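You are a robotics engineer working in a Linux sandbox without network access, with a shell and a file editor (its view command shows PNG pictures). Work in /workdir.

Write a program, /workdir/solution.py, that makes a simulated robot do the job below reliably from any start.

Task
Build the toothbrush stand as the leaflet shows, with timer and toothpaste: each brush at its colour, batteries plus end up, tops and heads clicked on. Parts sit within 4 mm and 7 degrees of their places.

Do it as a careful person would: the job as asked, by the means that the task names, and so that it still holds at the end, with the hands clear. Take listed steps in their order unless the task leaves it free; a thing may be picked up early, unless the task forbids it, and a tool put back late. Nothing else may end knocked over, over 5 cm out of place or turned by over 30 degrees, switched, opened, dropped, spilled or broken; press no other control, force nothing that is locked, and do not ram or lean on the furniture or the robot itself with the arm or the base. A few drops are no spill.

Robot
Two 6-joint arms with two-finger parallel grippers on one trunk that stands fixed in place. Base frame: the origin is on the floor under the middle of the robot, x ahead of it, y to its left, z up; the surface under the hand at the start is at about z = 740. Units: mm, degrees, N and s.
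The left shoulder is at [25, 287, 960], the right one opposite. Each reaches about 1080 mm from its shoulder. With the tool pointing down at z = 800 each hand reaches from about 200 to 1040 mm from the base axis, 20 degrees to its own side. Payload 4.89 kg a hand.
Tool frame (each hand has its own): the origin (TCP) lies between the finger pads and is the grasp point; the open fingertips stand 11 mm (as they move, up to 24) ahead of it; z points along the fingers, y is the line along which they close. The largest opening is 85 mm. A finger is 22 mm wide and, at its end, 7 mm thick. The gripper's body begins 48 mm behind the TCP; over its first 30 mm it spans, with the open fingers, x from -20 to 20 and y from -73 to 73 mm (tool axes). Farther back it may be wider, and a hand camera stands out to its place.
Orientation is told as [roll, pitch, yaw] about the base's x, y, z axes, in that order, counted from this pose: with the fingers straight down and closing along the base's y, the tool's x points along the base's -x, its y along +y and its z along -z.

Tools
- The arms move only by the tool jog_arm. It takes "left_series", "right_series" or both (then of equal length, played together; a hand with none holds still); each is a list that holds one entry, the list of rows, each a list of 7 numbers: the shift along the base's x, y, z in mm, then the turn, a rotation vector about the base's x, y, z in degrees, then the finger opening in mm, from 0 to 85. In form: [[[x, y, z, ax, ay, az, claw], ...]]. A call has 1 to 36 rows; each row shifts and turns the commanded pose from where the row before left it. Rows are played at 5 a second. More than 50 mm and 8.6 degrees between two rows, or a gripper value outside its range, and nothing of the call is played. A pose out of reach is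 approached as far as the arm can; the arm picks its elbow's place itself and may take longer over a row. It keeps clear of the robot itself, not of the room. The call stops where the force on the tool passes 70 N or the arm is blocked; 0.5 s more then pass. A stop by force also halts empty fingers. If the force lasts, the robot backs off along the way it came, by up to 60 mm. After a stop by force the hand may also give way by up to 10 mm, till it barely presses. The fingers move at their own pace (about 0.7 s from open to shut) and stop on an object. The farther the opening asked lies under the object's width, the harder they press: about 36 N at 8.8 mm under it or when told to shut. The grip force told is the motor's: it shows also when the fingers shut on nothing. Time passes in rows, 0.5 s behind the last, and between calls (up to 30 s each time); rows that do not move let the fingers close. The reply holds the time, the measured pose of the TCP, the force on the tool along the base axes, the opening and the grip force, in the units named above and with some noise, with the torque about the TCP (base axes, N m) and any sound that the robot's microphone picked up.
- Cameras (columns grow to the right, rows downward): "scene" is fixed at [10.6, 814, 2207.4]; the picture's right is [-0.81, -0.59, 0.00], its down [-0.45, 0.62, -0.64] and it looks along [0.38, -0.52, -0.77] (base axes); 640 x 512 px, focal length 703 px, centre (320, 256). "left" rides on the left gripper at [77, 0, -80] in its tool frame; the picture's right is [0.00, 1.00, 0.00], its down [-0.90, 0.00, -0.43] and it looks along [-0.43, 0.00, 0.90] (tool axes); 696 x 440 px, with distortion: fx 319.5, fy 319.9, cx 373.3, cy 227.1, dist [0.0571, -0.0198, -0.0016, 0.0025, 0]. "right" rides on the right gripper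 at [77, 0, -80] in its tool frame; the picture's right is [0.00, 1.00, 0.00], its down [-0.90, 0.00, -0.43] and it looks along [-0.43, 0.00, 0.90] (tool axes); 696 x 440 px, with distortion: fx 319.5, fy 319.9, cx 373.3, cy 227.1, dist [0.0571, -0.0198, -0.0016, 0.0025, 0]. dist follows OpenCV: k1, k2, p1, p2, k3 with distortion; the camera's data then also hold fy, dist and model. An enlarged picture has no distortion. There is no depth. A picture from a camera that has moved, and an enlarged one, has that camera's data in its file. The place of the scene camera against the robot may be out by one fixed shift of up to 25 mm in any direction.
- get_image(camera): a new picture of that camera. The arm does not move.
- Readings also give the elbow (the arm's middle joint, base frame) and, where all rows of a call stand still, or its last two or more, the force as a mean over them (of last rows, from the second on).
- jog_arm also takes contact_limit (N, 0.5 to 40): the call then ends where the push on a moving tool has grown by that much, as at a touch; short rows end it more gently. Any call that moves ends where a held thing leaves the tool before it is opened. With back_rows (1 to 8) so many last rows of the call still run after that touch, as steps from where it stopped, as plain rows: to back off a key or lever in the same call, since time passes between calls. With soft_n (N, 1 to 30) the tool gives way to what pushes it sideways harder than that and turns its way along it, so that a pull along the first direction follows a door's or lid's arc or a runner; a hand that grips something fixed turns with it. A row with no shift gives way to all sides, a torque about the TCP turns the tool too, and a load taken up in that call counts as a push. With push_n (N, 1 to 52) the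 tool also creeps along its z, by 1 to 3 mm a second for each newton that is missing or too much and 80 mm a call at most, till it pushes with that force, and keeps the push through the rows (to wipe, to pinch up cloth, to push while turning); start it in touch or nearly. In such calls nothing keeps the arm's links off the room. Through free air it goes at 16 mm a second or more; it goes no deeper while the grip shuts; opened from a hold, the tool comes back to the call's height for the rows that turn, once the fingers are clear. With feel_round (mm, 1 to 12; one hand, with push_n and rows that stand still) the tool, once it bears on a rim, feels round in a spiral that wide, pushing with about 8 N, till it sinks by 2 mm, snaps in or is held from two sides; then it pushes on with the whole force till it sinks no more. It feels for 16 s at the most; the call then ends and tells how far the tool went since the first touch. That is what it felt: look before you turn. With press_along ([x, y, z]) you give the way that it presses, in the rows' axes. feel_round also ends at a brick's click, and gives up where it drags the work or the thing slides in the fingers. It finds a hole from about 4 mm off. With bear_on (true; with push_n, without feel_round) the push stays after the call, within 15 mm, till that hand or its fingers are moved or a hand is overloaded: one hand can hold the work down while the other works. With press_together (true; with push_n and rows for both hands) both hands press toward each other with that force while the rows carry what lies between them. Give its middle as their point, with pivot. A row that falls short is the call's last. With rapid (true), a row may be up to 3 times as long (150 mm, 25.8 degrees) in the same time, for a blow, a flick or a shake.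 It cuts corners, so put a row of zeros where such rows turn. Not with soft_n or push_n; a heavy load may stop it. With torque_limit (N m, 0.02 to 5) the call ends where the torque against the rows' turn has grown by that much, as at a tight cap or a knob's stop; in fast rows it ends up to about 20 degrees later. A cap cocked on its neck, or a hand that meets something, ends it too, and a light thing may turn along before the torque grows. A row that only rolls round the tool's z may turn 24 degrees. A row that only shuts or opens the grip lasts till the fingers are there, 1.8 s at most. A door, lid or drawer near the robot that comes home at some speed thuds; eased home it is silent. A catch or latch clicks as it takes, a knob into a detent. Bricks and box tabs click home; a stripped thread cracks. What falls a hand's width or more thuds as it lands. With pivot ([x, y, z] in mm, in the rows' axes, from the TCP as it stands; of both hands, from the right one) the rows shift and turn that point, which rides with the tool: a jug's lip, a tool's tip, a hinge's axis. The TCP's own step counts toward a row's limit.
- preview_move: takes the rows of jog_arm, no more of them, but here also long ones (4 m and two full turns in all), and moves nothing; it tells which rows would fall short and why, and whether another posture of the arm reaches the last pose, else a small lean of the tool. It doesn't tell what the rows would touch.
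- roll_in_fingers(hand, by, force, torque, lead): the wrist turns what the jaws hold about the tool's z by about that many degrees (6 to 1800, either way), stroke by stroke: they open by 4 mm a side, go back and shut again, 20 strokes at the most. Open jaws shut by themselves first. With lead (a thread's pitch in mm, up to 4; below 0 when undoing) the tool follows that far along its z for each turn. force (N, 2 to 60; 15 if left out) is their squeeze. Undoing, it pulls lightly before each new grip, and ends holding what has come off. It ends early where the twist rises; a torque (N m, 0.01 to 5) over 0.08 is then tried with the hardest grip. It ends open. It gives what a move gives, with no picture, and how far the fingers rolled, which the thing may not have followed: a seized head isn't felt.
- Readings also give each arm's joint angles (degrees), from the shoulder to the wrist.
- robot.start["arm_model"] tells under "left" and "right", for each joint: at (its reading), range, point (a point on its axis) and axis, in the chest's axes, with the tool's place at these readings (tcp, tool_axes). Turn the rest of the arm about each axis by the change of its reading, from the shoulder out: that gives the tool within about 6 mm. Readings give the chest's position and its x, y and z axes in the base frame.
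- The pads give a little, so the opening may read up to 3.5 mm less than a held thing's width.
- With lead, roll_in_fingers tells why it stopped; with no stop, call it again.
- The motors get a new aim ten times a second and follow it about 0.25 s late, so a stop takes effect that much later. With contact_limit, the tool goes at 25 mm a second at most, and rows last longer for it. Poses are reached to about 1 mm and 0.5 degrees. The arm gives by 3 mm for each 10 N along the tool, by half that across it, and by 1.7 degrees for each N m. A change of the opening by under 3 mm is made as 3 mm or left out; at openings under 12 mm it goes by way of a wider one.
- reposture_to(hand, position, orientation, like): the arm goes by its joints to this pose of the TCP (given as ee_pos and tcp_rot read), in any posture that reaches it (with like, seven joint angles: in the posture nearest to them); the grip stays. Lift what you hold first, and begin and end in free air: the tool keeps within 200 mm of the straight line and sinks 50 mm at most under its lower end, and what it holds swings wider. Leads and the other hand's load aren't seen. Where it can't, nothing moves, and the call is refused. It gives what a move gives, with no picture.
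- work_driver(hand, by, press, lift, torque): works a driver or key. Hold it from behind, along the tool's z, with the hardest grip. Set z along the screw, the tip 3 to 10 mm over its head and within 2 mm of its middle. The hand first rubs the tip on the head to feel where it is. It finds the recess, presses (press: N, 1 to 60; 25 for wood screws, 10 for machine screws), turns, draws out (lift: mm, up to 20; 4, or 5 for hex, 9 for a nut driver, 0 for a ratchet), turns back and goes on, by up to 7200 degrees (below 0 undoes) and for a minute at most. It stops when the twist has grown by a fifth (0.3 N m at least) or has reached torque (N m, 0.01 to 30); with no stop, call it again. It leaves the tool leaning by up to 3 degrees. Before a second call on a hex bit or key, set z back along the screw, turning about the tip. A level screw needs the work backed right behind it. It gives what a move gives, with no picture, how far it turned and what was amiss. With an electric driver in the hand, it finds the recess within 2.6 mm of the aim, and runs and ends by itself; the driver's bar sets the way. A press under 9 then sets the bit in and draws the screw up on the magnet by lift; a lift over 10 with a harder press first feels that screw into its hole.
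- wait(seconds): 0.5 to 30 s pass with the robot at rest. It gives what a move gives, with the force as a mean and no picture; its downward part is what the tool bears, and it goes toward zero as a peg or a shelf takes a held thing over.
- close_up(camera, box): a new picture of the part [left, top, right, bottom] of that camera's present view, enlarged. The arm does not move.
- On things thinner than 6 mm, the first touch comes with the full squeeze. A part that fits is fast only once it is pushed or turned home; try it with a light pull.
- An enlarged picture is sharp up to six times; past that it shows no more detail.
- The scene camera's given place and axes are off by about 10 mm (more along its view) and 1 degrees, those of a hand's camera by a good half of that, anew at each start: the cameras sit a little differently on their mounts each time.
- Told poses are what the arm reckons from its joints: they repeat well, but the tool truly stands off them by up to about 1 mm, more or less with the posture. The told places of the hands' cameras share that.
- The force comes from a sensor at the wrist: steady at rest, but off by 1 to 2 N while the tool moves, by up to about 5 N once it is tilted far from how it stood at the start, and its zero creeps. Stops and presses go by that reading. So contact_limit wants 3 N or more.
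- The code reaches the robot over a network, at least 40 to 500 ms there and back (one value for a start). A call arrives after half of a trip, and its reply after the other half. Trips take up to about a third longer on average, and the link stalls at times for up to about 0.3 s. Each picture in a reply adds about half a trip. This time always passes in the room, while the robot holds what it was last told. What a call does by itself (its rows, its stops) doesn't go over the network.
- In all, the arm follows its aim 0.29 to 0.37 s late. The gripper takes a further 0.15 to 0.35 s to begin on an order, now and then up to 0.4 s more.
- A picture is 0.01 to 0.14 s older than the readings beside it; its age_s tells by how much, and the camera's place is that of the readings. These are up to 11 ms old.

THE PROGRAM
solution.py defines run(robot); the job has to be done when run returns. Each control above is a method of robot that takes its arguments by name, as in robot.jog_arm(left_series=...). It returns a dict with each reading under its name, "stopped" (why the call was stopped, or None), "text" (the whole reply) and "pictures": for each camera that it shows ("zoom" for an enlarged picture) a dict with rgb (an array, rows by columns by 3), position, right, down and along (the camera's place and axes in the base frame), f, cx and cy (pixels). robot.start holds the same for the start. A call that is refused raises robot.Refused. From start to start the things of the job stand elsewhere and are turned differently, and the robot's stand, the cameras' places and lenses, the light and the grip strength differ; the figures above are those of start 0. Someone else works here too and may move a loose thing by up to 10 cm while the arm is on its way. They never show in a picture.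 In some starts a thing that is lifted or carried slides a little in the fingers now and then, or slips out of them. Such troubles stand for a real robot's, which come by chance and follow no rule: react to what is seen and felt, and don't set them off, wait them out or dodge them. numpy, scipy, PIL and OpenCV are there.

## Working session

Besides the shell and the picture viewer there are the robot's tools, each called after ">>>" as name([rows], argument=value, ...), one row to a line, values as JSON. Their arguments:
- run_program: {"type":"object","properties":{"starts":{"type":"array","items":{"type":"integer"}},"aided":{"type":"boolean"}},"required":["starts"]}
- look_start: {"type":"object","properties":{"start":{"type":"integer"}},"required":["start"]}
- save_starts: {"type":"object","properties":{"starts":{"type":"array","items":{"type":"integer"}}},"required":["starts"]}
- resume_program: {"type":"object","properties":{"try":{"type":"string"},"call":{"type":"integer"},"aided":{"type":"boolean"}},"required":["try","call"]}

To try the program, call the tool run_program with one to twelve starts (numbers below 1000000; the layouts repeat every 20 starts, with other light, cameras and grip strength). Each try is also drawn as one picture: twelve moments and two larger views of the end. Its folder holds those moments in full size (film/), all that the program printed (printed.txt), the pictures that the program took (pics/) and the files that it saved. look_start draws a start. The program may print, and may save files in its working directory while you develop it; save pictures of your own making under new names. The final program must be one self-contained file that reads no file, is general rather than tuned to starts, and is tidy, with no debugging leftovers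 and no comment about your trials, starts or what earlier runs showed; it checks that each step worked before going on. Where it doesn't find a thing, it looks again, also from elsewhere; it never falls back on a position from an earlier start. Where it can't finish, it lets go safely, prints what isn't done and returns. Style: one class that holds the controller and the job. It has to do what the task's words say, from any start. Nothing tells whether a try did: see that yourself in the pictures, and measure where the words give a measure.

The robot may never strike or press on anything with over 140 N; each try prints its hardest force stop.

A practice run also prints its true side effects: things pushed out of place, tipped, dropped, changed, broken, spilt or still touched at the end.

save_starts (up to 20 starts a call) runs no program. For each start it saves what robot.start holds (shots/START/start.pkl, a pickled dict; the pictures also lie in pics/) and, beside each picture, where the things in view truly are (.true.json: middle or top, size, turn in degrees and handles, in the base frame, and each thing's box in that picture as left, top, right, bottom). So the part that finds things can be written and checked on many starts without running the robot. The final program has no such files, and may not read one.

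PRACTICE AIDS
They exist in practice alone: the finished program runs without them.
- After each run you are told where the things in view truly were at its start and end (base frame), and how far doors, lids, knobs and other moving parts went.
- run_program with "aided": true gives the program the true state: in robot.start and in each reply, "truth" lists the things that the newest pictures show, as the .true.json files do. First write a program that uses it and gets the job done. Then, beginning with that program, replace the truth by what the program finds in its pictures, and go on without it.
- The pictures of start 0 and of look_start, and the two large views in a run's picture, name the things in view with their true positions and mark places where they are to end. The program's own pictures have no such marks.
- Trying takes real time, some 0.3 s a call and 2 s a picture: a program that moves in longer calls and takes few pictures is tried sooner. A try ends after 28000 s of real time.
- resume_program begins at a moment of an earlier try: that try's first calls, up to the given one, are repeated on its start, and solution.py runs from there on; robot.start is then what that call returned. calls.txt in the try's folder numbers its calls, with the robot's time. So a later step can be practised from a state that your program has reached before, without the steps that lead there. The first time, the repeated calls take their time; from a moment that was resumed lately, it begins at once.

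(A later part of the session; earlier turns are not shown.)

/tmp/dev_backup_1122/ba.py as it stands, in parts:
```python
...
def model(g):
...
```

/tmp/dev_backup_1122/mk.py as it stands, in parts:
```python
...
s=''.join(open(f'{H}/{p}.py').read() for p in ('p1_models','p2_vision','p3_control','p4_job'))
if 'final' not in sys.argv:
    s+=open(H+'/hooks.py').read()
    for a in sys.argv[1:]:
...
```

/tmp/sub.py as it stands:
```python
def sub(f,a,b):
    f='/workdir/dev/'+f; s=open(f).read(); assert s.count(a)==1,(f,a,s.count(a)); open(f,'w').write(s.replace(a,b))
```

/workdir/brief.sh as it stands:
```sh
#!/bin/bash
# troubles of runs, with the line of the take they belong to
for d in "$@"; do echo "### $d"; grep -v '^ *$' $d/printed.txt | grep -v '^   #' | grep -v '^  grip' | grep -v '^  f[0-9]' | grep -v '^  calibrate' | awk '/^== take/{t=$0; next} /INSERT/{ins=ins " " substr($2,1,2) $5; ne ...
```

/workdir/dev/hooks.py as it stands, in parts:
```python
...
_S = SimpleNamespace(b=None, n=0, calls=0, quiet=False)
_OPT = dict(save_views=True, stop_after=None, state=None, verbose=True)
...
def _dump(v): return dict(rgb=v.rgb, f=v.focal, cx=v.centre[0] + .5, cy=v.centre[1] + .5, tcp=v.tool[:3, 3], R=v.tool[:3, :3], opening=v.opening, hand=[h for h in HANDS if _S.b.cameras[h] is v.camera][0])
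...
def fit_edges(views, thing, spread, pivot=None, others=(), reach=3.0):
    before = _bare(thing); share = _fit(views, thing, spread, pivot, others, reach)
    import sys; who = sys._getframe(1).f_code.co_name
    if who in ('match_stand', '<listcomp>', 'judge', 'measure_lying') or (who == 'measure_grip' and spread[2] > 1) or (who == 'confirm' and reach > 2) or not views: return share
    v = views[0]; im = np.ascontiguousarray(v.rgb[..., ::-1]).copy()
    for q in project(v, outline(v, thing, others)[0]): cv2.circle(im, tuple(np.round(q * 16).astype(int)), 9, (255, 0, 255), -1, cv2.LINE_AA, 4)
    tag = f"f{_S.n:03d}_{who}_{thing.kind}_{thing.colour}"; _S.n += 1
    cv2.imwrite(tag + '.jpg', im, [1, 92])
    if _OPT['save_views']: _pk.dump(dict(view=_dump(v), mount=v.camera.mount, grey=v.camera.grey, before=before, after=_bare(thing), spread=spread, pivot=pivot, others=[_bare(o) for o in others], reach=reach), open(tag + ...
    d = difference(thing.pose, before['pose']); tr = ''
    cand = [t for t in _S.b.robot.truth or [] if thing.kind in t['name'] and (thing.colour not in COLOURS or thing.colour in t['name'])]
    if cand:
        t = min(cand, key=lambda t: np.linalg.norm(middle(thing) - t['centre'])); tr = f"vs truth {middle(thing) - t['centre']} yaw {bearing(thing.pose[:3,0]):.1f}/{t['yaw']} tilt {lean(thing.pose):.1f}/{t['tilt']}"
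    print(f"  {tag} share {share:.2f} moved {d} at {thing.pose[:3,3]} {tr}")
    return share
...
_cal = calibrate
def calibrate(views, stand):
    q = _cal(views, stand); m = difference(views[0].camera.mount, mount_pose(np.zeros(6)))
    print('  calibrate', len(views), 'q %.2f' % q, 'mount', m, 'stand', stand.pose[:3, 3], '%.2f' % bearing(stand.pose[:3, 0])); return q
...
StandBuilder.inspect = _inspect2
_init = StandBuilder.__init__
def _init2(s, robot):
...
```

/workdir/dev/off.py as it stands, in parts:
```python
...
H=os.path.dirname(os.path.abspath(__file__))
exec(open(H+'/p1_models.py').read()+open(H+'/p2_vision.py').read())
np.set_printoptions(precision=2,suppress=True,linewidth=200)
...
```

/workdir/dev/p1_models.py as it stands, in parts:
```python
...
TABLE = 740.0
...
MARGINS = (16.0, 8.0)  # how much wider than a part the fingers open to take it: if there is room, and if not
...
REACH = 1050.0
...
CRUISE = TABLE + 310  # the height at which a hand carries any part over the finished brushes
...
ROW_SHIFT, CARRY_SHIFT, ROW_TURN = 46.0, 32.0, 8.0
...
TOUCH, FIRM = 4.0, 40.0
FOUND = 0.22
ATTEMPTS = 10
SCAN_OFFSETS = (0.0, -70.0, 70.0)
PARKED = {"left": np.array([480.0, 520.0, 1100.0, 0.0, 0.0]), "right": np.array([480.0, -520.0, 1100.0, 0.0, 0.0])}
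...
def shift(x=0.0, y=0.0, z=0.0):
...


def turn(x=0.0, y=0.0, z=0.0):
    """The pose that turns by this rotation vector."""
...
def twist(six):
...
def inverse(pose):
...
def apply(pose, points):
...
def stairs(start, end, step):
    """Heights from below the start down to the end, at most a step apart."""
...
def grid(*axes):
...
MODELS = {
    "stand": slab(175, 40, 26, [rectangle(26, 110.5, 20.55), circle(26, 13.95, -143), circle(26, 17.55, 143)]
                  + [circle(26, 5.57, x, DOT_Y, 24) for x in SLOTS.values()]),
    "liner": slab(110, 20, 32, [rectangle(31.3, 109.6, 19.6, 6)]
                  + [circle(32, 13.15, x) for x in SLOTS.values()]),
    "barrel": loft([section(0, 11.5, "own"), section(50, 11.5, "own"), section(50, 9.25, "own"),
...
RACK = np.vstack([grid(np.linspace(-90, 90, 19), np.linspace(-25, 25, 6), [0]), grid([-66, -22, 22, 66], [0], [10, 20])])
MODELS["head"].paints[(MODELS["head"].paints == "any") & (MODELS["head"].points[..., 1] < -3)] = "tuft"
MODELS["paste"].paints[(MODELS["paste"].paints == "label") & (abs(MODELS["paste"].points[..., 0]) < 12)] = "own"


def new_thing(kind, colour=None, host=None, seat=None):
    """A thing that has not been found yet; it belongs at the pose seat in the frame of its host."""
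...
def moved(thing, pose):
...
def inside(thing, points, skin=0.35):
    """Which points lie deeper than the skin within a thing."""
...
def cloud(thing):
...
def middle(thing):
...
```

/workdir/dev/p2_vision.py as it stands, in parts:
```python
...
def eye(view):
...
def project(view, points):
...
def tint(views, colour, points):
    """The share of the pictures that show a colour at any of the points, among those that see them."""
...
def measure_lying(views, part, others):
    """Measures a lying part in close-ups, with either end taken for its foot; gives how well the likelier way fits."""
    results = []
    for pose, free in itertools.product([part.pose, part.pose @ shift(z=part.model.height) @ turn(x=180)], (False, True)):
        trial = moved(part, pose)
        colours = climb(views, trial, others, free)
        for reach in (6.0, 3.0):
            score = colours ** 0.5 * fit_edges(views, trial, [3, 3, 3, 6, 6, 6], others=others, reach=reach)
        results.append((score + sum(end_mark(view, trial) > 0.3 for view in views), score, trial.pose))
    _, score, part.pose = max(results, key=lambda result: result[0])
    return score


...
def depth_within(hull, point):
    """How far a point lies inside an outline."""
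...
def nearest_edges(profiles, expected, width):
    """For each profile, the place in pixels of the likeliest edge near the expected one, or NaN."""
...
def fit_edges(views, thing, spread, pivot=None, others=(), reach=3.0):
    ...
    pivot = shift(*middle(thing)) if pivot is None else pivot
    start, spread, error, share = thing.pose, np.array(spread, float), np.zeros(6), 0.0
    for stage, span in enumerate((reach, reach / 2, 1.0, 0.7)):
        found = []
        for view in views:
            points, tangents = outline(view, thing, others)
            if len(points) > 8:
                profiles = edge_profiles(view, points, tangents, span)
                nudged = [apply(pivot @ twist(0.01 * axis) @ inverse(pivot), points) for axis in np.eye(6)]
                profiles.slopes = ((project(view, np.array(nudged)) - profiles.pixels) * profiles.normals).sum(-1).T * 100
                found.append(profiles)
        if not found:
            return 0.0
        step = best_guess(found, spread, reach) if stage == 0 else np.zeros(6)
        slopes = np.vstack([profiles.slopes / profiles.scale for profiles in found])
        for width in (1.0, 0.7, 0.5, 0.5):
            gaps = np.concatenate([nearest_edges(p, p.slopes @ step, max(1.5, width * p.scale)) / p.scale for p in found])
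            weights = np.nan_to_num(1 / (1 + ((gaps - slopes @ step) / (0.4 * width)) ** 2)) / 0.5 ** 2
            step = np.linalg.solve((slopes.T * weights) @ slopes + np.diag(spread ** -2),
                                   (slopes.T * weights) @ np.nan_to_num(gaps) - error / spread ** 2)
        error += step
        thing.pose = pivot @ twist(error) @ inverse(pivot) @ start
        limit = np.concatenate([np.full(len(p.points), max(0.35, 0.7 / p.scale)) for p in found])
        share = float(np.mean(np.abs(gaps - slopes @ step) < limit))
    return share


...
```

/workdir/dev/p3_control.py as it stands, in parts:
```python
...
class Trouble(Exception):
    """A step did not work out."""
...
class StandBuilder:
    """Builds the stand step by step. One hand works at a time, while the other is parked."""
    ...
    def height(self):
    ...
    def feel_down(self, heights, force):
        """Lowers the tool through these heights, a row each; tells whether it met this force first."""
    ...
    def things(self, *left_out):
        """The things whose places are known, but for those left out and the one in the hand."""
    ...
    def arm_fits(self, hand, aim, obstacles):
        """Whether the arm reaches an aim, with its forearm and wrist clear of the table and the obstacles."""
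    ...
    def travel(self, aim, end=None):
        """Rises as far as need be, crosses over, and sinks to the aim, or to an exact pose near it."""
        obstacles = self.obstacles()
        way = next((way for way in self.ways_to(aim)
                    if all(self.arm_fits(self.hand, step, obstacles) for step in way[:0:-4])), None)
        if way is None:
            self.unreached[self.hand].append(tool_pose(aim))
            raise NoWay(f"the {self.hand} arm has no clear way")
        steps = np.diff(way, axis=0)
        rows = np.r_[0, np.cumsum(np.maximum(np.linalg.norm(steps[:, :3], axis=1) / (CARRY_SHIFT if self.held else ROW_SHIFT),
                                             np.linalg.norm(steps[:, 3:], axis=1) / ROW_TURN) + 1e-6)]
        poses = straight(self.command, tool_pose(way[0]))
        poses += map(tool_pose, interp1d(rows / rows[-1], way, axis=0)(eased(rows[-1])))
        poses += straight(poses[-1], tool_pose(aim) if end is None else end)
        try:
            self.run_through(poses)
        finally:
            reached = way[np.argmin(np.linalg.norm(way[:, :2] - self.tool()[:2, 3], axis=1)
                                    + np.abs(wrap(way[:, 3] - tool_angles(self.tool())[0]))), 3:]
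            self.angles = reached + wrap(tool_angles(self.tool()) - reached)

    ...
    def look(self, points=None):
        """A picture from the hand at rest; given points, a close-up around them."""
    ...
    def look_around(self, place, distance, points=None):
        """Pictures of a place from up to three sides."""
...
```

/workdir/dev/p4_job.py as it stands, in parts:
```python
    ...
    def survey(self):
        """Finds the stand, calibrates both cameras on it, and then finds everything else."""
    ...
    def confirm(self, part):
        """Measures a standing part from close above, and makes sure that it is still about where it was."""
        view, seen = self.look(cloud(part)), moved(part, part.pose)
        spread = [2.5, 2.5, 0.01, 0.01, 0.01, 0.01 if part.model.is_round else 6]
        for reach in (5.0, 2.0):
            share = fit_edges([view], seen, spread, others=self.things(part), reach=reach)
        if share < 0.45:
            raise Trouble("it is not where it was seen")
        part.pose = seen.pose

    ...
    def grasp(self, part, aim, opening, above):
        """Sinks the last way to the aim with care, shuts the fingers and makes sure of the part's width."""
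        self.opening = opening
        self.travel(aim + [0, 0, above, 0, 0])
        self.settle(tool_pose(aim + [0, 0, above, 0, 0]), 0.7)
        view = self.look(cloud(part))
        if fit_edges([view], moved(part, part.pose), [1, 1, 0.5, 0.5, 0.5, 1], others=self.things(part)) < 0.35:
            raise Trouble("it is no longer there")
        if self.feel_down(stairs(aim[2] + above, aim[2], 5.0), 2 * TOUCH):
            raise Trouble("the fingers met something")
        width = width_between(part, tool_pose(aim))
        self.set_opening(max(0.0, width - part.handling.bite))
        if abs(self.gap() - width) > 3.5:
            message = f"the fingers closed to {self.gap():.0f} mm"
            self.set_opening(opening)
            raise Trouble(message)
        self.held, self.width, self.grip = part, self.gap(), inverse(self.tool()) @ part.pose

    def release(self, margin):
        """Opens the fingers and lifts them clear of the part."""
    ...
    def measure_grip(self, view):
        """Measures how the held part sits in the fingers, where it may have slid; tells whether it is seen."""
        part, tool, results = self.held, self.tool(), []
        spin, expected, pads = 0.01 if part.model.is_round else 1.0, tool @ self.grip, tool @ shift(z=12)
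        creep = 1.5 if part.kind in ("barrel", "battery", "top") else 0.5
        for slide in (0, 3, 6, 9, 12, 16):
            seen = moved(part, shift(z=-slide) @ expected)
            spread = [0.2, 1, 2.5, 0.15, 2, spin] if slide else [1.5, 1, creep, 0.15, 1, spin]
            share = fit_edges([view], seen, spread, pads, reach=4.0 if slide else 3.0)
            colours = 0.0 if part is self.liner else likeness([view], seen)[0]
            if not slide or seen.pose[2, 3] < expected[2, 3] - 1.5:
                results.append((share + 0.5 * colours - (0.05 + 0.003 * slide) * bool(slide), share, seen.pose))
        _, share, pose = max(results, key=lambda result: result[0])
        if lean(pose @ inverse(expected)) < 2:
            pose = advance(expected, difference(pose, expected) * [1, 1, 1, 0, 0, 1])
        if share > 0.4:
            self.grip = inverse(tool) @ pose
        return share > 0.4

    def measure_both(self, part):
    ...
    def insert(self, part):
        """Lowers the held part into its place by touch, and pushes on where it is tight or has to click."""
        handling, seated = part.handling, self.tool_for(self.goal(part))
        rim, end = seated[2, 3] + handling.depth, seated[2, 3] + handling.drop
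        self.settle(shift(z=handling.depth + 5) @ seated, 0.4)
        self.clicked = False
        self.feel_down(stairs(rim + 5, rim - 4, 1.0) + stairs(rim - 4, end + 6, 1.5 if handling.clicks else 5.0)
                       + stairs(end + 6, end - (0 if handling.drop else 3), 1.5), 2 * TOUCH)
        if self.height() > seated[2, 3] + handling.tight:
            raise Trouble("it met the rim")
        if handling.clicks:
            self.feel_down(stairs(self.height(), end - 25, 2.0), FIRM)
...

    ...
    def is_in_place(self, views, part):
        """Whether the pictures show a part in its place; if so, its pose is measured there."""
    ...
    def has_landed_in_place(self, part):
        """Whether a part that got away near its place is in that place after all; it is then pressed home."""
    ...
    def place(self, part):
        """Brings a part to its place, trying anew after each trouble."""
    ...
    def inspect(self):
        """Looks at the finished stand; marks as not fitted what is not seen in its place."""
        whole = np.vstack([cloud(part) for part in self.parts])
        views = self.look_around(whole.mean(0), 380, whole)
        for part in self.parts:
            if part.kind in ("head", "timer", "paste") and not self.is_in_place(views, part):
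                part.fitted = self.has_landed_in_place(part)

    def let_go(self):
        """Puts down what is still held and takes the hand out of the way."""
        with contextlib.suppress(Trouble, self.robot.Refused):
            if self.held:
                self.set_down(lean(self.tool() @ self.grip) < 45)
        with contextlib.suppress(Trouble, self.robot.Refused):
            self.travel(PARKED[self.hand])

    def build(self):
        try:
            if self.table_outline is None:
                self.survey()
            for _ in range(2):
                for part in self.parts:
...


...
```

```bash
cd /workdir/dev; python - <<'E'
exec(open('/tmp/sub.py').read())
sub('p4_job.py','''        if share < 0.45:
            raise Trouble("it is not where it was seen")
        part.pose = seen.pose''','''        if share < PRESENT:
            raise Trouble("it is not where it was seen")
        part.pose = seen.pose''')
sub('p4_job.py','''        view = self.look(cloud(part))
        if fit_edges([view], moved(part, part.pose), [1, 1, 0.5, 0.5, 0.5, 1], others=self.things(part)) < 0.35:
''','''        view, seen = self.look(cloud(part)), moved(part, part.pose)
        if fit_edges([view], seen, [2, 2, 1, 0.5, 0.5, 1], others=self.things(part), reach=5.0) < PRESENT:
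''')
sub('p4_job.py','''        if share > 0.4:
            self.grip = inverse(tool) @ pose
        return share > 0.4
''','''        if share > PRESENT:
            self.grip = inverse(tool) @ pose
        return share > PRESENT
''')
sub('p1_models.py','''FOUND = 0.22
''','''FOUND = 0.22  # the least match of colours and edges at which a search has found a part
PRESENT = 0.35  # the least share of a part's edges that a close-up has to bear out
''')
sub('p4_job.py',"end - (0 if handling.drop else 3), 1.5)","end - (0 if handling.drop else 8), 1.5)")
sub('p4_job.py','''        """Looks at the finished stand; marks as not fitted what is not seen in its place."""
''','''        """Looks at the finished stand, and closer where in doubt; what is not in its place has to be found anew."""
''')
sub('p4_job.py','''            if part.kind in ("head", "timer", "paste") and not self.is_in_place(views, part):
                part.fitted = self.has_landed_in_place(part)
''','''            if part.kind in ("head", "timer", "paste") and not self.is_in_place(views, part):
                if not any(self.is_in_place([view], part) for view in self.look_around(middle(part), 260, cloud(part))):
                    part.pose, part.fitted = None, False
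''')
sub('p4_job.py','''        """Puts down what is still held and takes the hand out of the way."""
''','''        """Puts down what is still held, if need be on whatever is below, and takes the hand out of the way."""
''')
sub('p4_job.py','''        with contextlib.suppress(Trouble, self.robot.Refused):
            self.travel(PARKED[self.hand])
''','''        with contextlib.suppress(Trouble, self.robot.Refused):
            if self.held:
                self.feel_down(stairs(self.height(), TABLE, 5.0), TOUCH)
                self.release(MARGINS[0])
        with contextlib.suppress(Trouble, self.robot.Refused):
            self.travel(PARKED[self.hand])
''')
sub('p4_job.py','''            if self.table_outline is None:
                self.survey()
''','''            self.survey()
''')
sub('hooks.py','''_init = StandBuilder.__init__''','''_survey = StandBuilder.survey
StandBuilder.survey = lambda s: _survey(s) if s.table_outline is None else None
_init = StandBuilder.__init__''')
sub('hooks.py',"(who == 'measure_grip' and spread[2] > 1)","(who == 'measure_grip' and spread[2] > 2)")
sub('hooks.py',"    q = _cal(views, stand); m =","    if _OPT['save_views']: _pk.dump(dict(views=[_dump(v) for v in views], stand=stand.pose, grey=views[0].camera.grey), open(f'cal_{_S.calls}.pkl', 'wb'))\n    q = _cal(views, stand); m =")
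E
grep -n '.\{121,\}' p[1-4]*.py | cut -c1-170; python -m pyflakes --version 2>/dev/null; python mk.py && echo built
```

```text
p1_models.py:253:RACK = np.vstack([grid(np.linspace(-90, 90, 19), np.linspace(-25, 25, 6), [0]), grid([-66, -22, 22, 66], [0], [10, 20])])
p2_vision.py:219:    for pose, free in itertools.product([part.pose, part.pose @ shift(z=part.model.height) @ turn(x=180)], (False, True)):
p2_vision.py:251:                if (depth_within(area, seed) < 0 or np.hypot(*seed[:2]) > REACH or any(inside(other, seed) for other in others)
p2_vision.py:252:                        or tint(views, part.colour, seed + moves) < 0.3 or tint(scenery, part.colour, seed + moves) > 0.5):
p2_vision.py:275:        plan *= cv2.fillConvexPoly(np.zeros_like(plan), ((area - points[0, 0, :2]) / 2)[..., ::-1].astype(np.int32), 1.0)
p2_vision.py:435:                profiles.slopes = ((project(view, np.array(nudged)) - profiles.pixels) * profiles.normals).sum(-1).T * 100
p2_vision.py:442:            gaps = np.concatenate([nearest_edges(p, p.slopes @ step, max(1.5, width * p.scale)) / p.scale for p in found])
p3_control.py:229:        rows = np.r_[0, np.cumsum(np.maximum(np.linalg.norm(steps[:, :3], axis=1) / (CARRY_SHIFT if self.held else ROW_SHIFT),
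p4_job.py:149:                        high = all(self.arm_fits(hand, np.r_[end[:2], CRUISE, end[3:]], obstacles) for end in (aim, there))
p4_job.py:207:            ways += [(length / 2, aside, heading + side, 0) for aside in (0, 7, -7) for side in (90, -90) if length < 60]
p4_job.py:359:        touched = self.feel_down(stairs(place[2] + 25, place[2] + 10, 4.0) + stairs(place[2] + 10, place[2] - 6, 1.5), TOUCH)
built
```

```bash
cd /workdir/dev; python - <<'E'
exec(open('/tmp/sub.py').read())
sub('p1_models.py','''RACK = np.vstack([grid(np.linspace(-90, 90, 19), np.linspace(-25, 25, 6), [0]), grid([-66, -22, 22, 66], [0], [10, 20])])
MODELS["head"].paints[(MODELS["head"].paints == "any") & (MODELS["head"].points[..., 1] < -3)] = "tuft"
MODELS["paste"].paints[(MODELS["paste"].paints == "label") & (abs(MODELS["paste"].points[..., 0]) < 12)] = "own"
''','''MODELS["head"].paints[(MODELS["head"].paints == "any") & (MODELS["head"].points[..., 1] < -3)] = "tuft"
MODELS["paste"].paints[(MODELS["paste"].paints == "label") & (abs(MODELS["paste"].points[..., 0]) < 12)] = "own"
RACK = np.vstack([grid(np.linspace(-90, 90, 19), np.linspace(-25, 25, 6), [0]),
                  grid([-66, -22, 22, 66], [0], [10, 20])])
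''')
sub('p2_vision.py','''    results = []
    for pose, free in itertools.product([part.pose, part.pose @ shift(z=part.model.height) @ turn(x=180)], (False, True)):
''','''    results, turned_round = [], part.pose @ shift(z=part.model.height) @ turn(x=180)
    for pose, free in itertools.product([part.pose, turned_round], (False, True)):
''')
sub('p2_vision.py','''                if (depth_within(area, seed) < 0 or np.hypot(*seed[:2]) > REACH or any(inside(other, seed) for other in others)
                        or tint(views, part.colour, seed + moves) < 0.3 or tint(scenery, part.colour, seed + moves) > 0.5):
''','''                if (depth_within(area, seed) < 0 or np.hypot(*seed[:2]) > REACH
                        or any(inside(other, seed) for other in others)
                        or tint(views, part.colour, seed + moves) < 0.3
                        or tint(scenery, part.colour, seed + moves) > 0.5):
''')
sub('p2_vision.py','''        plan *= cv2.fillConvexPoly(np.zeros_like(plan), ((area - points[0, 0, :2]) / 2)[..., ::-1].astype(np.int32), 1.0)
''','''        corners = ((area - points[0, 0, :2]) / 2)[..., ::-1].astype(np.int32)
        plan *= cv2.fillConvexPoly(np.zeros_like(plan), corners, 1.0)
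''')
sub('p2_vision.py','''                nudged = [apply(pivot @ twist(0.01 * axis) @ inverse(pivot), points) for axis in np.eye(6)]
                profiles.slopes = ((project(view, np.array(nudged)) - profiles.pixels) * profiles.normals).sum(-1).T * 100
''','''                nudged = np.array([apply(pivot @ twist(0.01 * axis) @ inverse(pivot), points) for axis in np.eye(6)])
                profiles.slopes = ((project(view, nudged) - profiles.pixels) * profiles.normals).sum(-1).T / 0.01
''')
sub('p2_vision.py','''            gaps = np.concatenate([nearest_edges(p, p.slopes @ step, max(1.5, width * p.scale)) / p.scale for p in found])
''','''            gaps = np.concatenate([nearest_edges(each, each.slopes @ step, max(1.5, width * each.scale)) / each.scale
                                   for each in found])
''')
sub('p2_vision.py','''np.full(len(p.points), max(0.35, 0.7 / p.scale)) for p in found])''','''np.full(len(each.points), max(0.35, 0.7 / each.scale)) for each in found])''')
sub('p3_control.py','''        steps = np.diff(way, axis=0)
        rows = np.r_[0, np.cumsum(np.maximum(np.linalg.norm(steps[:, :3], axis=1) / (CARRY_SHIFT if self.held else ROW_SHIFT),
''','''        steps, pace = np.diff(way, axis=0), CARRY_SHIFT if self.held else ROW_SHIFT
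        rows = np.r_[0, np.cumsum(np.maximum(np.linalg.norm(steps[:, :3], axis=1) / pace,
''')
sub('p4_job.py','''                        high = all(self.arm_fits(hand, np.r_[end[:2], CRUISE, end[3:]], obstacles) for end in (aim, there))
''','''                        high = all(self.arm_fits(hand, np.r_[end[:2], CRUISE, end[3:]], obstacles)
                                   for end in (aim, there))
''')
sub('p4_job.py','''            ways += [(length / 2, aside, heading + side, 0) for aside in (0, 7, -7) for side in (90, -90) if length < 60]
''','''            if length < 60:
                ways += [(length / 2, aside, heading + side, 0) for aside in (0, 7, -7) for side in (90, -90)]
''')
sub('p4_job.py','''        touched = self.feel_down(stairs(place[2] + 25, place[2] + 10, 4.0) + stairs(place[2] + 10, place[2] - 6, 1.5), TOUCH)
''','''        heights = stairs(place[2] + 25, place[2] + 10, 4.0) + stairs(place[2] + 10, place[2] - 6, 1.5)
        touched = self.feel_down(heights, TOUCH)
''')
E
grep -n '.\{121,\}' p[1-4]*.py | cut -c1-170; python mk.py && echo built; python - <<'E'
import ast,re
src=''.join(open(f'/workdir/dev/{p}.py').read() for p in ('p1_models','p2_vision','p3_control','p4_job'))
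t=ast.parse(src); names=set()
for n in ast.walk(t):
    if isinstance(n,(ast.FunctionDef,ast.ClassDef)): names.add(n.name)
    if isinstance(n,ast.Name) and isinstance(n.ctx,ast.Store) and n.id.isupper(): names.add(n.id)
print([n for n in names if len(re.findall(r'\b'+n+r'\b',src))<2])
E
timeout 550 python full.py 0,19 1 2>&1 | tail -5
```

```text
built
['__init__']
0 1 038_start160 rows 1847 36s 
19 1 038_start179 rows 1955 45s 
     5 battery [699. 342.] l0 r0 {'the hand cannot get to its place with this grip': 1}
     14 head [ 764. -513.] r0 r0 {'the hand cannot get to its place with this grip': 1}
```

>>> run_program(starts=[160,161,162,163,164,165], aided=true)

```text
start 160: the program ran to its end; ended at 1145 s after 555 calls; force stops 0; side effects: none; picture: runs/039_start160/film.png
truly, at the start (base frame, mm): stone stand middle [695.0, -113.0, 753.0], turned 62.0 degrees; white liner middle [525.0, -223.0, 756.0], turned -92.0 degrees; red brush barrel middle [810.0, 176.0, 769.0], turned 23.0 degrees; brush battery middle [562.0, 144.0, 765.0], turned -78.0 degrees; yellow brush barrel middle [486.0, -49.0, 769.0], turned 40.0 degrees; brush battery middle [540.0, 74.0, 765.0], turned -106.0 degrees; green brush barrel middle [635.0, 174.0, 769.0], turned -92.0 degrees; brush battery middle [677.0, 164.0, 765.0], turned -66.0 degrees; blue brush barrel middle [890.0, 264.0, 769.0], turned -35.0 degrees; brush battery middle [620.0, 253.0, 765.0], turned -13.0 degrees; sand timer middle [584.0, 206.0, 782.0], turned -143.0 degrees; mint toothpaste middle [525.0, -445.0, 800.0], turned 151.0 degrees; red motor top middle [593.0, -391.0, 751.0], turned 89.0 degrees; red brush head middle [810.0, -526.0, 789.0], turned -71.0 degrees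; yellow motor top middle [664.0, -637.0, 751.0], turned -134.0 degrees; yellow brush head middle [796.0, -484.0, 789.0], turned -71.0 degrees
truly, at the end (base frame, mm): stone stand middle [695.0, -113.0, 753.0], turned 62.0 degrees; white liner middle [695.0, -112.0, 762.0], turned -118.0 degrees; red brush barrel middle [655.0, -184.0, 779.0], turned 22.0 degrees; brush battery middle [655.0, -185.0, 795.0], turned -103.0 degrees; yellow brush barrel middle [681.0, -136.0, 779.0], turned 56.0 degrees; brush battery middle [733.0, -40.0, 795.0], turned -106.0 degrees; green brush barrel middle [708.0, -88.0, 779.0], turned -77.0 degrees; brush battery middle [681.0, -136.0, 795.0], turned -70.0 degrees; blue brush barrel middle [733.0, -39.0, 779.0], turned -18.0 degrees; brush battery middle [708.0, -88.0, 795.0], turned 74.0 degrees; sand timer middle [626.0, -238.0, 788.0], turned -52.0 degrees; mint toothpaste middle [763.0, 13.0, 806.0], turned 61.0 degrees; red motor top middle [655.0, -184.0, 842.0], turned 101.0 degrees; red brush head middle [657.0, -185.0, 902.0], turned 61.0 degrees; yellow motor top middle [681.0, -136.0, 842.0], turned -163.0 degrees; yellow brush head middle [683.0, -137.0, 902.0], turned 61.0 degrees

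start 161: the program ran to its end; ended at 1136 s after 580 calls; force stops 0; side effects: none; picture: runs/039_start161/film.png
truly, at the start (base frame, mm): stone stand middle [560.0, -17.0, 753.0], turned -88.0 degrees; white liner middle [398.0, 19.0, 756.0], turned 94.0 degrees; red brush barrel middle [401.0, 317.0, 769.0], turned 169.0 degrees; brush battery middle [542.0, 218.0, 765.0], turned -115.0 degrees; yellow brush barrel middle [443.0, 234.0, 769.0], turned 6.0 degrees; brush battery middle [372.0, 177.0, 765.0], turned 178.0 degrees; green brush barrel middle [640.0, 56.0, 769.0], turned -134.0 degrees; brush battery middle [394.0, 253.0, 765.0], turned 44.0 degrees; blue brush barrel middle [466.0, 14.0, 769.0], turned 156.0 degrees; brush battery middle [630.0, 479.0, 765.0], turned -24.0 degrees; sand timer middle [433.0, 185.0, 782.0], turned 127.0 degrees; mint toothpaste middle [401.0, -226.0, 800.0], turned 162.0 degrees; red motor top middle [446.0, -312.0, 751.0], turned -111.0 degrees; red brush head middle [647.0, -409.0, 789.0], turned -88.0 degrees; yellow motor top middle [464.0, -551.0, 751.0], turned 152.0 degrees; yellow brush head middle [646.0, -365.0, 789.0], turned -88.0 degrees
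truly, at the end (base frame, mm): stone stand middle [560.0, -17.0, 753.0], turned -88.0 degrees; white liner middle [560.0, -17.0, 762.0], turned 92.0 degrees; red brush barrel middle [558.0, 65.0, 779.0], turned 173.0 degrees; brush battery middle [558.0, 65.0, 795.0], turned -102.0 degrees; yellow brush barrel middle [560.0, 10.0, 779.0], turned 37.0 degrees; green brush barrel middle [562.0, -44.0, 779.0], turned -175.0 degrees; blue brush barrel middle [564.0, -99.0, 779.0], turned 114.0 degrees; brush battery middle [560.0, 11.0, 795.0], turned -11.0 degrees; sand timer middle [554.0, 126.0, 788.0], turned 70.0 degrees; mint toothpaste middle [565.0, -160.0, 806.0], turned 91.0 degrees; red motor top middle [558.0, 65.0, 842.0], turned 161.0 degrees; red brush head middle [555.0, 65.0, 902.0], turned -87.0 degrees; yellow motor top middle [560.0, 10.0, 842.0], turned 47.0 degrees; yellow brush head middle [557.0, 10.0, 902.0], turned -87.0 degrees; green motor top middle [562.0, -44.0, 842.0], turned -117.0 degrees; green brush head middle [559.0, -44.0, 902.0], turned -87.0 degrees

start 162: the program ran to its end; ended at 1004 s after 519 calls; force stops 0; side effects: none; picture: runs/039_start162/film.png
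truly, at the start (base frame, mm): stone stand middle [525.0, -99.0, 753.0], turned -91.0 degrees; white liner middle [425.0, -180.0, 756.0], turned 86.0 degrees; red brush barrel middle [654.0, 100.0, 769.0], turned 166.0 degrees; brush battery middle [601.0, 312.0, 765.0], turned 17.0 degrees; yellow brush barrel middle [659.0, 34.0, 769.0], turned 154.0 degrees; brush battery middle [603.0, -38.0, 765.0], turned 60.0 degrees; green brush barrel middle [494.0, 161.0, 769.0], turned -135.0 degrees; brush battery middle [838.0, 135.0, 765.0], turned 51.0 degrees; blue brush barrel middle [736.0, 55.0, 769.0], turned -165.0 degrees; brush battery middle [614.0, 273.0, 765.0], turned 110.0 degrees; sand timer middle [435.0, -30.0, 782.0], turned 161.0 degrees; mint toothpaste middle [498.0, -332.0, 800.0], turned 2.0 degrees; red motor top middle [600.0, -316.0, 781.0], turned -91.0 degrees; red brush head middle [727.0, -531.0, 789.0], turned -82.0 degrees; yellow motor top middle [590.0, -622.0, 751.0], turned -122.0 degrees; yellow brush head middle [721.0, -488.0, 789.0], turned -82.0 degrees
truly, at the end (base frame, mm): stone stand middle [525.0, -99.0, 753.0], turned -91.0 degrees; white liner middle [525.0, -99.0, 762.0], turned 89.0 degrees; red brush barrel middle [526.0, -17.0, 779.0], turned -166.0 degrees; brush battery middle [525.0, -126.0, 795.0], turned 63.0 degrees; yellow brush barrel middle [525.0, -72.0, 779.0], turned 108.0 degrees; brush battery middle [525.0, -71.0, 795.0], turned 57.0 degrees; green brush barrel middle [525.0, -127.0, 779.0], turned -89.0 degrees; brush battery middle [527.0, -17.0, 795.0], turned 39.0 degrees; blue brush barrel middle [524.0, -181.0, 779.0], turned -121.0 degrees; brush battery middle [525.0, -182.0, 795.0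], turned 101.0 degrees; sand timer middle [527.0, 44.0, 788.0], turned 100.0 degrees; mint toothpaste middle [523.0, -242.0, 806.0], turned 90.0 degrees; red motor top middle [526.0, -17.0, 842.0], turned -169.0 degrees; red brush head middle [524.0, -17.0, 902.0], turned -91.0 degrees; yellow motor top middle [525.0, -72.0, 842.0], turned -136.0 degrees; yellow brush head middle [523.0, -72.0, 902.0], turned -90.0 degrees

start 163: the program ran to its end; ended at 1288 s after 581 calls; force stops 0; side effects: none; picture: runs/039_start163/film.png
truly, at the start (base frame, mm): stone stand middle [573.0, -5.0, 753.0], turned -45.0 degrees; white liner middle [363.0, -76.0, 756.0], turned -93.0 degrees; red brush barrel middle [372.0, 273.0, 769.0], turned 22.0 degrees; brush battery middle [624.0, 520.0, 765.0], turned -13.0 degrees; yellow brush barrel middle [537.0, 218.0, 769.0], turned -8.0 degrees; brush battery middle [584.0, 176.0, 765.0], turned -87.0 degrees; green brush barrel middle [338.0, 177.0, 769.0], turned -12.0 degrees; brush battery middle [597.0, 481.0, 765.0], turned -49.0 degrees; blue brush barrel middle [323.0, 370.0, 769.0], turned 120.0 degrees; brush battery middle [445.0, 281.0, 765.0], turned 14.0 degrees; sand timer middle [397.0, 201.0, 782.0], turned 92.0 degrees; mint toothpaste middle [323.0, -314.0, 800.0], turned -31.0 degrees; red motor top middle [580.0, -348.0, 751.0], turned 23.0 degrees; red brush head middle [690.0, -381.0, 789.0], turned -83.0 degrees; yellow motor top middle [530.0, -510.0, 751.0], turned -95.0 degrees; yellow brush head middle [685.0, -337.0, 789.0], turned -83.0 degrees
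truly, at the end (base frame, mm): stone stand middle [573.0, -5.0, 753.0], turned -45.0 degrees; white liner middle [572.0, -4.0, 762.0], turned -45.0 degrees; red brush barrel middle [514.0, 54.0, 779.0], turned 36.0 degrees; brush battery middle [631.0, -63.0, 795.0], turned -14.0 degrees; yellow brush barrel middle [553.0, 15.0, 779.0], turned -8.0 degrees; brush battery middle [553.0, 15.0, 795.0], turned -83.0 degrees; green brush barrel middle [591.0, -24.0, 779.0], turned -13.0 degrees; brush battery middle [514.0, 54.0, 795.0], turned -69.0 degrees; blue brush barrel middle [631.0, -63.0, 779.0], turned 120.0 degrees; sand timer middle [472.0, 96.0, 788.0], turned 77.0 degrees; mint toothpaste middle [674.0, -106.0, 806.0], turned -47.0 degrees; red motor top middle [514.0, 54.0, 842.0], turned -157.0 degrees; red brush head middle [512.0, 52.0, 902.0], turned -44.0 degrees; yellow motor top middle [553.0, 15.0, 842.0], turned 180.0 degrees; yellow brush head middle [551.0, 13.0, 902.0], turned -45.0 degrees; green motor top middle [591.0, -24.0, 842.0], turned 118.0 degrees

start 164: the program ran to its end; ended at 1312 s after 673 calls; force stops 0; side effects: none; picture: runs/039_start164/film.png
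truly, at the start (base frame, mm): stone stand middle [497.0, -89.0, 753.0], turned -86.0 degrees; white liner middle [393.0, -140.0, 756.0], turned 92.0 degrees; red brush barrel middle [623.0, 387.0, 769.0], turned 53.0 degrees; brush battery middle [514.0, 298.0, 765.0], turned -164.0 degrees; yellow brush barrel middle [756.0, 159.0, 769.0], turned 149.0 degrees; brush battery middle [400.0, 252.0, 765.0], turned -70.0 degrees; green brush barrel middle [323.0, -58.0, 769.0], turned -166.0 degrees; brush battery middle [609.0, -13.0, 765.0], turned -67.0 degrees; blue brush barrel middle [702.0, 200.0, 769.0], turned 77.0 degrees; brush battery middle [653.0, 1.0, 765.0], turned -106.0 degrees; sand timer middle [533.0, 246.0, 782.0], turned 108.0 degrees; mint toothpaste middle [361.0, -361.0, 800.0], turned 49.0 degrees; red motor top middle [505.0, -419.0, 751.0], turned -133.0 degrees; red brush head middle [660.0, -481.0, 789.0], turned -58.0 degrees; yellow motor top middle [568.0, -564.0, 751.0], turned 21.0 degrees; yellow brush head middle [637.0, -444.0, 789.0], turned -58.0 degrees
truly, at the end (base frame, mm): stone stand middle [497.0, -89.0, 753.0], turned -86.0 degrees; white liner middle [498.0, -89.0, 762.0], turned 95.0 degrees; red brush barrel middle [491.0, -6.0, 779.0], turned 56.0 degrees; brush battery middle [505.0, -171.0, 795.0], turned -113.0 degrees; yellow brush barrel middle [496.0, -61.0, 779.0], turned 107.0 degrees; green brush barrel middle [500.0, -116.0, 779.0], turned 147.0 degrees; brush battery middle [496.0, -61.0, 795.0], turned -69.0 degrees; blue brush barrel middle [505.0, -171.0, 779.0], turned 38.0 degrees; brush battery middle [491.0, -7.0, 795.0], turned -73.0 degrees; sand timer middle [486.0, 54.0, 788.0], turned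 52.0 degrees; mint toothpaste middle [509.0, -232.0, 806.0], turned 94.0 degrees; red motor top middle [491.0, -6.0, 842.0], turned 171.0 degrees; red brush head middle [489.0, -6.0, 902.0], turned -85.0 degrees; yellow motor top middle [496.0, -61.0, 842.0], turned -130.0 degrees; yellow brush head middle [493.0, -62.0, 902.0], turned -85.0 degrees; green motor top middle [500.0, -116.0, 842.0], turned -40.0 degrees

start 165: the program ran to its end; ended at 1358 s after 653 calls; force stops 0; side effects: none; picture: runs/039_start165/film.png
truly, at the start (base frame, mm): stone stand middle [633.0, -86.0, 753.0], turned 91.0 degrees; white liner middle [518.0, -219.0, 756.0], turned -96.0 degrees; red brush barrel middle [788.0, 18.0, 769.0], turned -46.0 degrees; brush battery middle [785.0, 108.0, 765.0], turned 152.0 degrees; yellow brush barrel middle [848.0, 20.0, 769.0], turned -143.0 degrees; brush battery middle [771.0, 59.0, 765.0], turned 94.0 degrees; green brush barrel middle [515.0, 145.0, 769.0], turned 173.0 degrees; brush battery middle [613.0, 212.0, 765.0], turned 160.0 degrees; blue brush barrel middle [673.0, 229.0, 769.0], turned -136.0 degrees; brush battery middle [488.0, -64.0, 765.0], turned 61.0 degrees; sand timer middle [559.0, 149.0, 782.0], turned -172.0 degrees; mint toothpaste middle [508.0, -390.0, 800.0], turned 97.0 degrees; red motor top middle [641.0, -480.0, 751.0], turned -62.0 degrees; red brush head middle [718.0, -483.0, 789.0], turned -121.0 degrees; yellow motor top middle [588.0, -581.0, 751.0], turned -101.0 degrees; yellow brush head middle [741.0, -445.0, 789.0], turned -121.0 degrees
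truly, at the end (base frame, mm): stone stand middle [633.0, -86.0, 753.0], turned 91.0 degrees; white liner middle [633.0, -86.0, 762.0], turned -89.0 degrees; red brush barrel middle [634.0, -169.0, 779.0], turned 179.0 degrees; brush battery middle [633.0, -58.0, 795.0], turned 154.0 degrees; yellow brush barrel middle [633.0, -113.0, 779.0], turned 173.0 degrees; brush battery middle [634.0, -169.0, 795.0], turned 98.0 degrees; green brush barrel middle [633.0, -58.0, 779.0], turned 129.0 degrees; brush battery middle [633.0, -113.0, 795.0], turned 169.0 degrees; blue brush barrel middle [631.0, -3.0, 779.0], turned 172.0 degrees; sand timer middle [635.0, -229.0, 788.0], turned -48.0 degrees; mint toothpaste middle [631.0, 57.0, 806.0], turned 90.0 degrees; red motor top middle [634.0, -169.0, 842.0], turned 162.0 degrees; red brush head middle [636.0, -169.0, 902.0], turned 91.0 degrees; yellow motor top middle [633.0, -113.0, 842.0], turned 136.0 degrees; yellow brush head middle [636.0, -113.0, 902.0], turned 91.0 degrees; green motor top middle [633.0, -58.0, 842.0], turned -86.0 degrees
```

```bash
cd /workdir; ./brief.sh runs/039_* | grep -v 'both ways' | awk '/^== take/{t=$0; next} {if (t!="" && $0 !~ /^(The stand|wall|INS|###)/) print t; t=""; print}'; grep -h '^  calibrate' runs/039*/printed.txt | cut -c1-110
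```

```text
### runs/039_start160
The stand is complete.
wall 1448 
INS li0.0 ba0.1 ba-0.2 ba0.1 ba-0.1 ba-0.3 ba-0.4 ba0.2 ba0.3 to-5.7 to-0.1 to-4.7 to0.3 he-0.6 he-0.4 he-0.4 he-0.1 ti0.1 pa1.2
### runs/039_start161
The stand is complete.
wall 1379 
INS li-0.2 ba0.0 ba-0.5 ba0.2 ba0.3 ba0.2 ba-0.7 ba-0.2 ba-0.4 to-4.9 to-2.9 to-5.2 to-5.5 he-0.1 he-0.3 he-0.2 he-0.1 ti-0.2 pa-0.1
### runs/039_start162
The stand is complete.
wall 1231 
INS li-0.4 ba-0.1 ba-0.1 ba0.2 ba0.1 ba-0.0 ba0.1 ba0.5 ba0.0 to-6.4 to-0.4 to-5.9 to-1.7 he-0.0 he-0.1 he-0.0 he0.0 ti-0.5 pa0.4
### runs/039_start163
The stand is complete.
wall 1551 
INS li-0.1 ba-0.4 ba0.2 ba0.1 ba0.4 ba0.2 ba0.3 ba0.4 ba0.4 to-4.9 to0.3 to-5.1 to-5.7 he-0.4 he0.0 he0.0 he-0.2 ti-0.6 pa0.2
### runs/039_start164
== take top red call 246 t 458.4 wall 516
the red top: it is no longer there
  found top red 442,-451L
== take top red call 270 t 511.3 wall 566
the red top: it slipped out of the fingers
  found top red 457,-622L
== take top red call 314 t 604.5 wall 669
the red top: it slipped out of the fingers
  found top red 461,-623L
== take top red call 339 t 647.5 wall 713
the red top: it slipped out of the fingers
  found top red 456,-624L
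The stand is complete.
wall 1610 
INS li-0.0 ba0.1 ba-0.1 ba0.0 ba-0.1 ba-0.2 ba0.3 ba-0.3 ba-0.5 to-5.1 to0.3 to-5.7 to-5.1 he1.4 he0.0 he0.2 he0.5 ti-0.6 pa0.2
### runs/039_start165
== take top red call 242 t 466.2 wall 512
the red top: it slipped out of the fingers
  found top red 756,-667L
== take top blue call 432 t 890.1 wall 1053
the blue top: it slipped out of the fingers
  found top blu 502,-541L
== take top blue call 457 t 934.3 wall 1099
the blue top: it slipped out of the fingers
  found top blu 495,-551L
The stand is complete.
wall 1684 
INS li-0.3 ba-0.0 ba0.1 ba0.2 ba0.4 ba-0.1 ba0.0 ba-0.3 ba0.4 to-5.7 to-5.7 to-5.2 to0.1 he-0.7 he-0.1 he-0.2 he0.6 ti-0.7 pa0.4
  calibrate 10 q 0.95 mount [-5.63  2.83 13.02 -0.45 -0.21  0.37] stand [ 694.69 -112.99  740.  ] 61.54
  calibrate 10 q 0.95 mount [-1.88 -1.51 -4.31 -0.24 -0.33 -0.54] stand [ 694.9  -112.26  740.  ] 61.62
  calibrate 10 q 0.95 mount [-1.8  -1.29 -1.23  0.35  0.21 -0.21] stand [559.72 -17.17 740.  ] -87.73
  calibrate 10 q 0.85 mount [-3.37 -1.87 -2.92  0.49  0.46 -0.06] stand [559.57 -17.39 740.  ] -87.73
  calibrate 10 q 0.95 mount [-4.    5.72  2.85 -0.25 -0.35  0.18] stand [524.43 -98.84 740.  ] -90.64
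  calibrate 10 q 0.95 mount [ 5.74  1.86 -3.78  0.36 -0.58  0.07] stand [524.69 -98.87 740.  ] -90.69
  calibrate 10 q 0.95 mount [ 6.04 -0.86 -2.01 -0.2  -0.08 -0.26] stand [572.51  -4.31 740.  ] -44.98
  calibrate 10 q 0.90 mount [ 4.67 -2.17  0.33 -0.52 -0.53  0.94] stand [572.88  -4.14 740.  ] -44.99
  calibrate 10 q 0.97 mount [ 0.82  0.05 -4.83  0.49  0.4   0.29] stand [497.77 -88.56 740.  ] -85.57
  calibrate 10 q 0.98 mount [ 6.49 -0.37 -0.2   0.3   0.4   0.15] stand [497.8  -88.68 740.  ] -85.54
  calibrate 10 q 0.90 mount [-7.53 -1.02  2.11  0.39  0.15  0.01] stand [632.85 -85.88 740.  ] 90.81
  calibrate 10 q 0.96 mount [ 0.25 -1.52  6.23  0.46 -0.08  0.32] stand [632.92 -86.09 740.  ] 90.72
```

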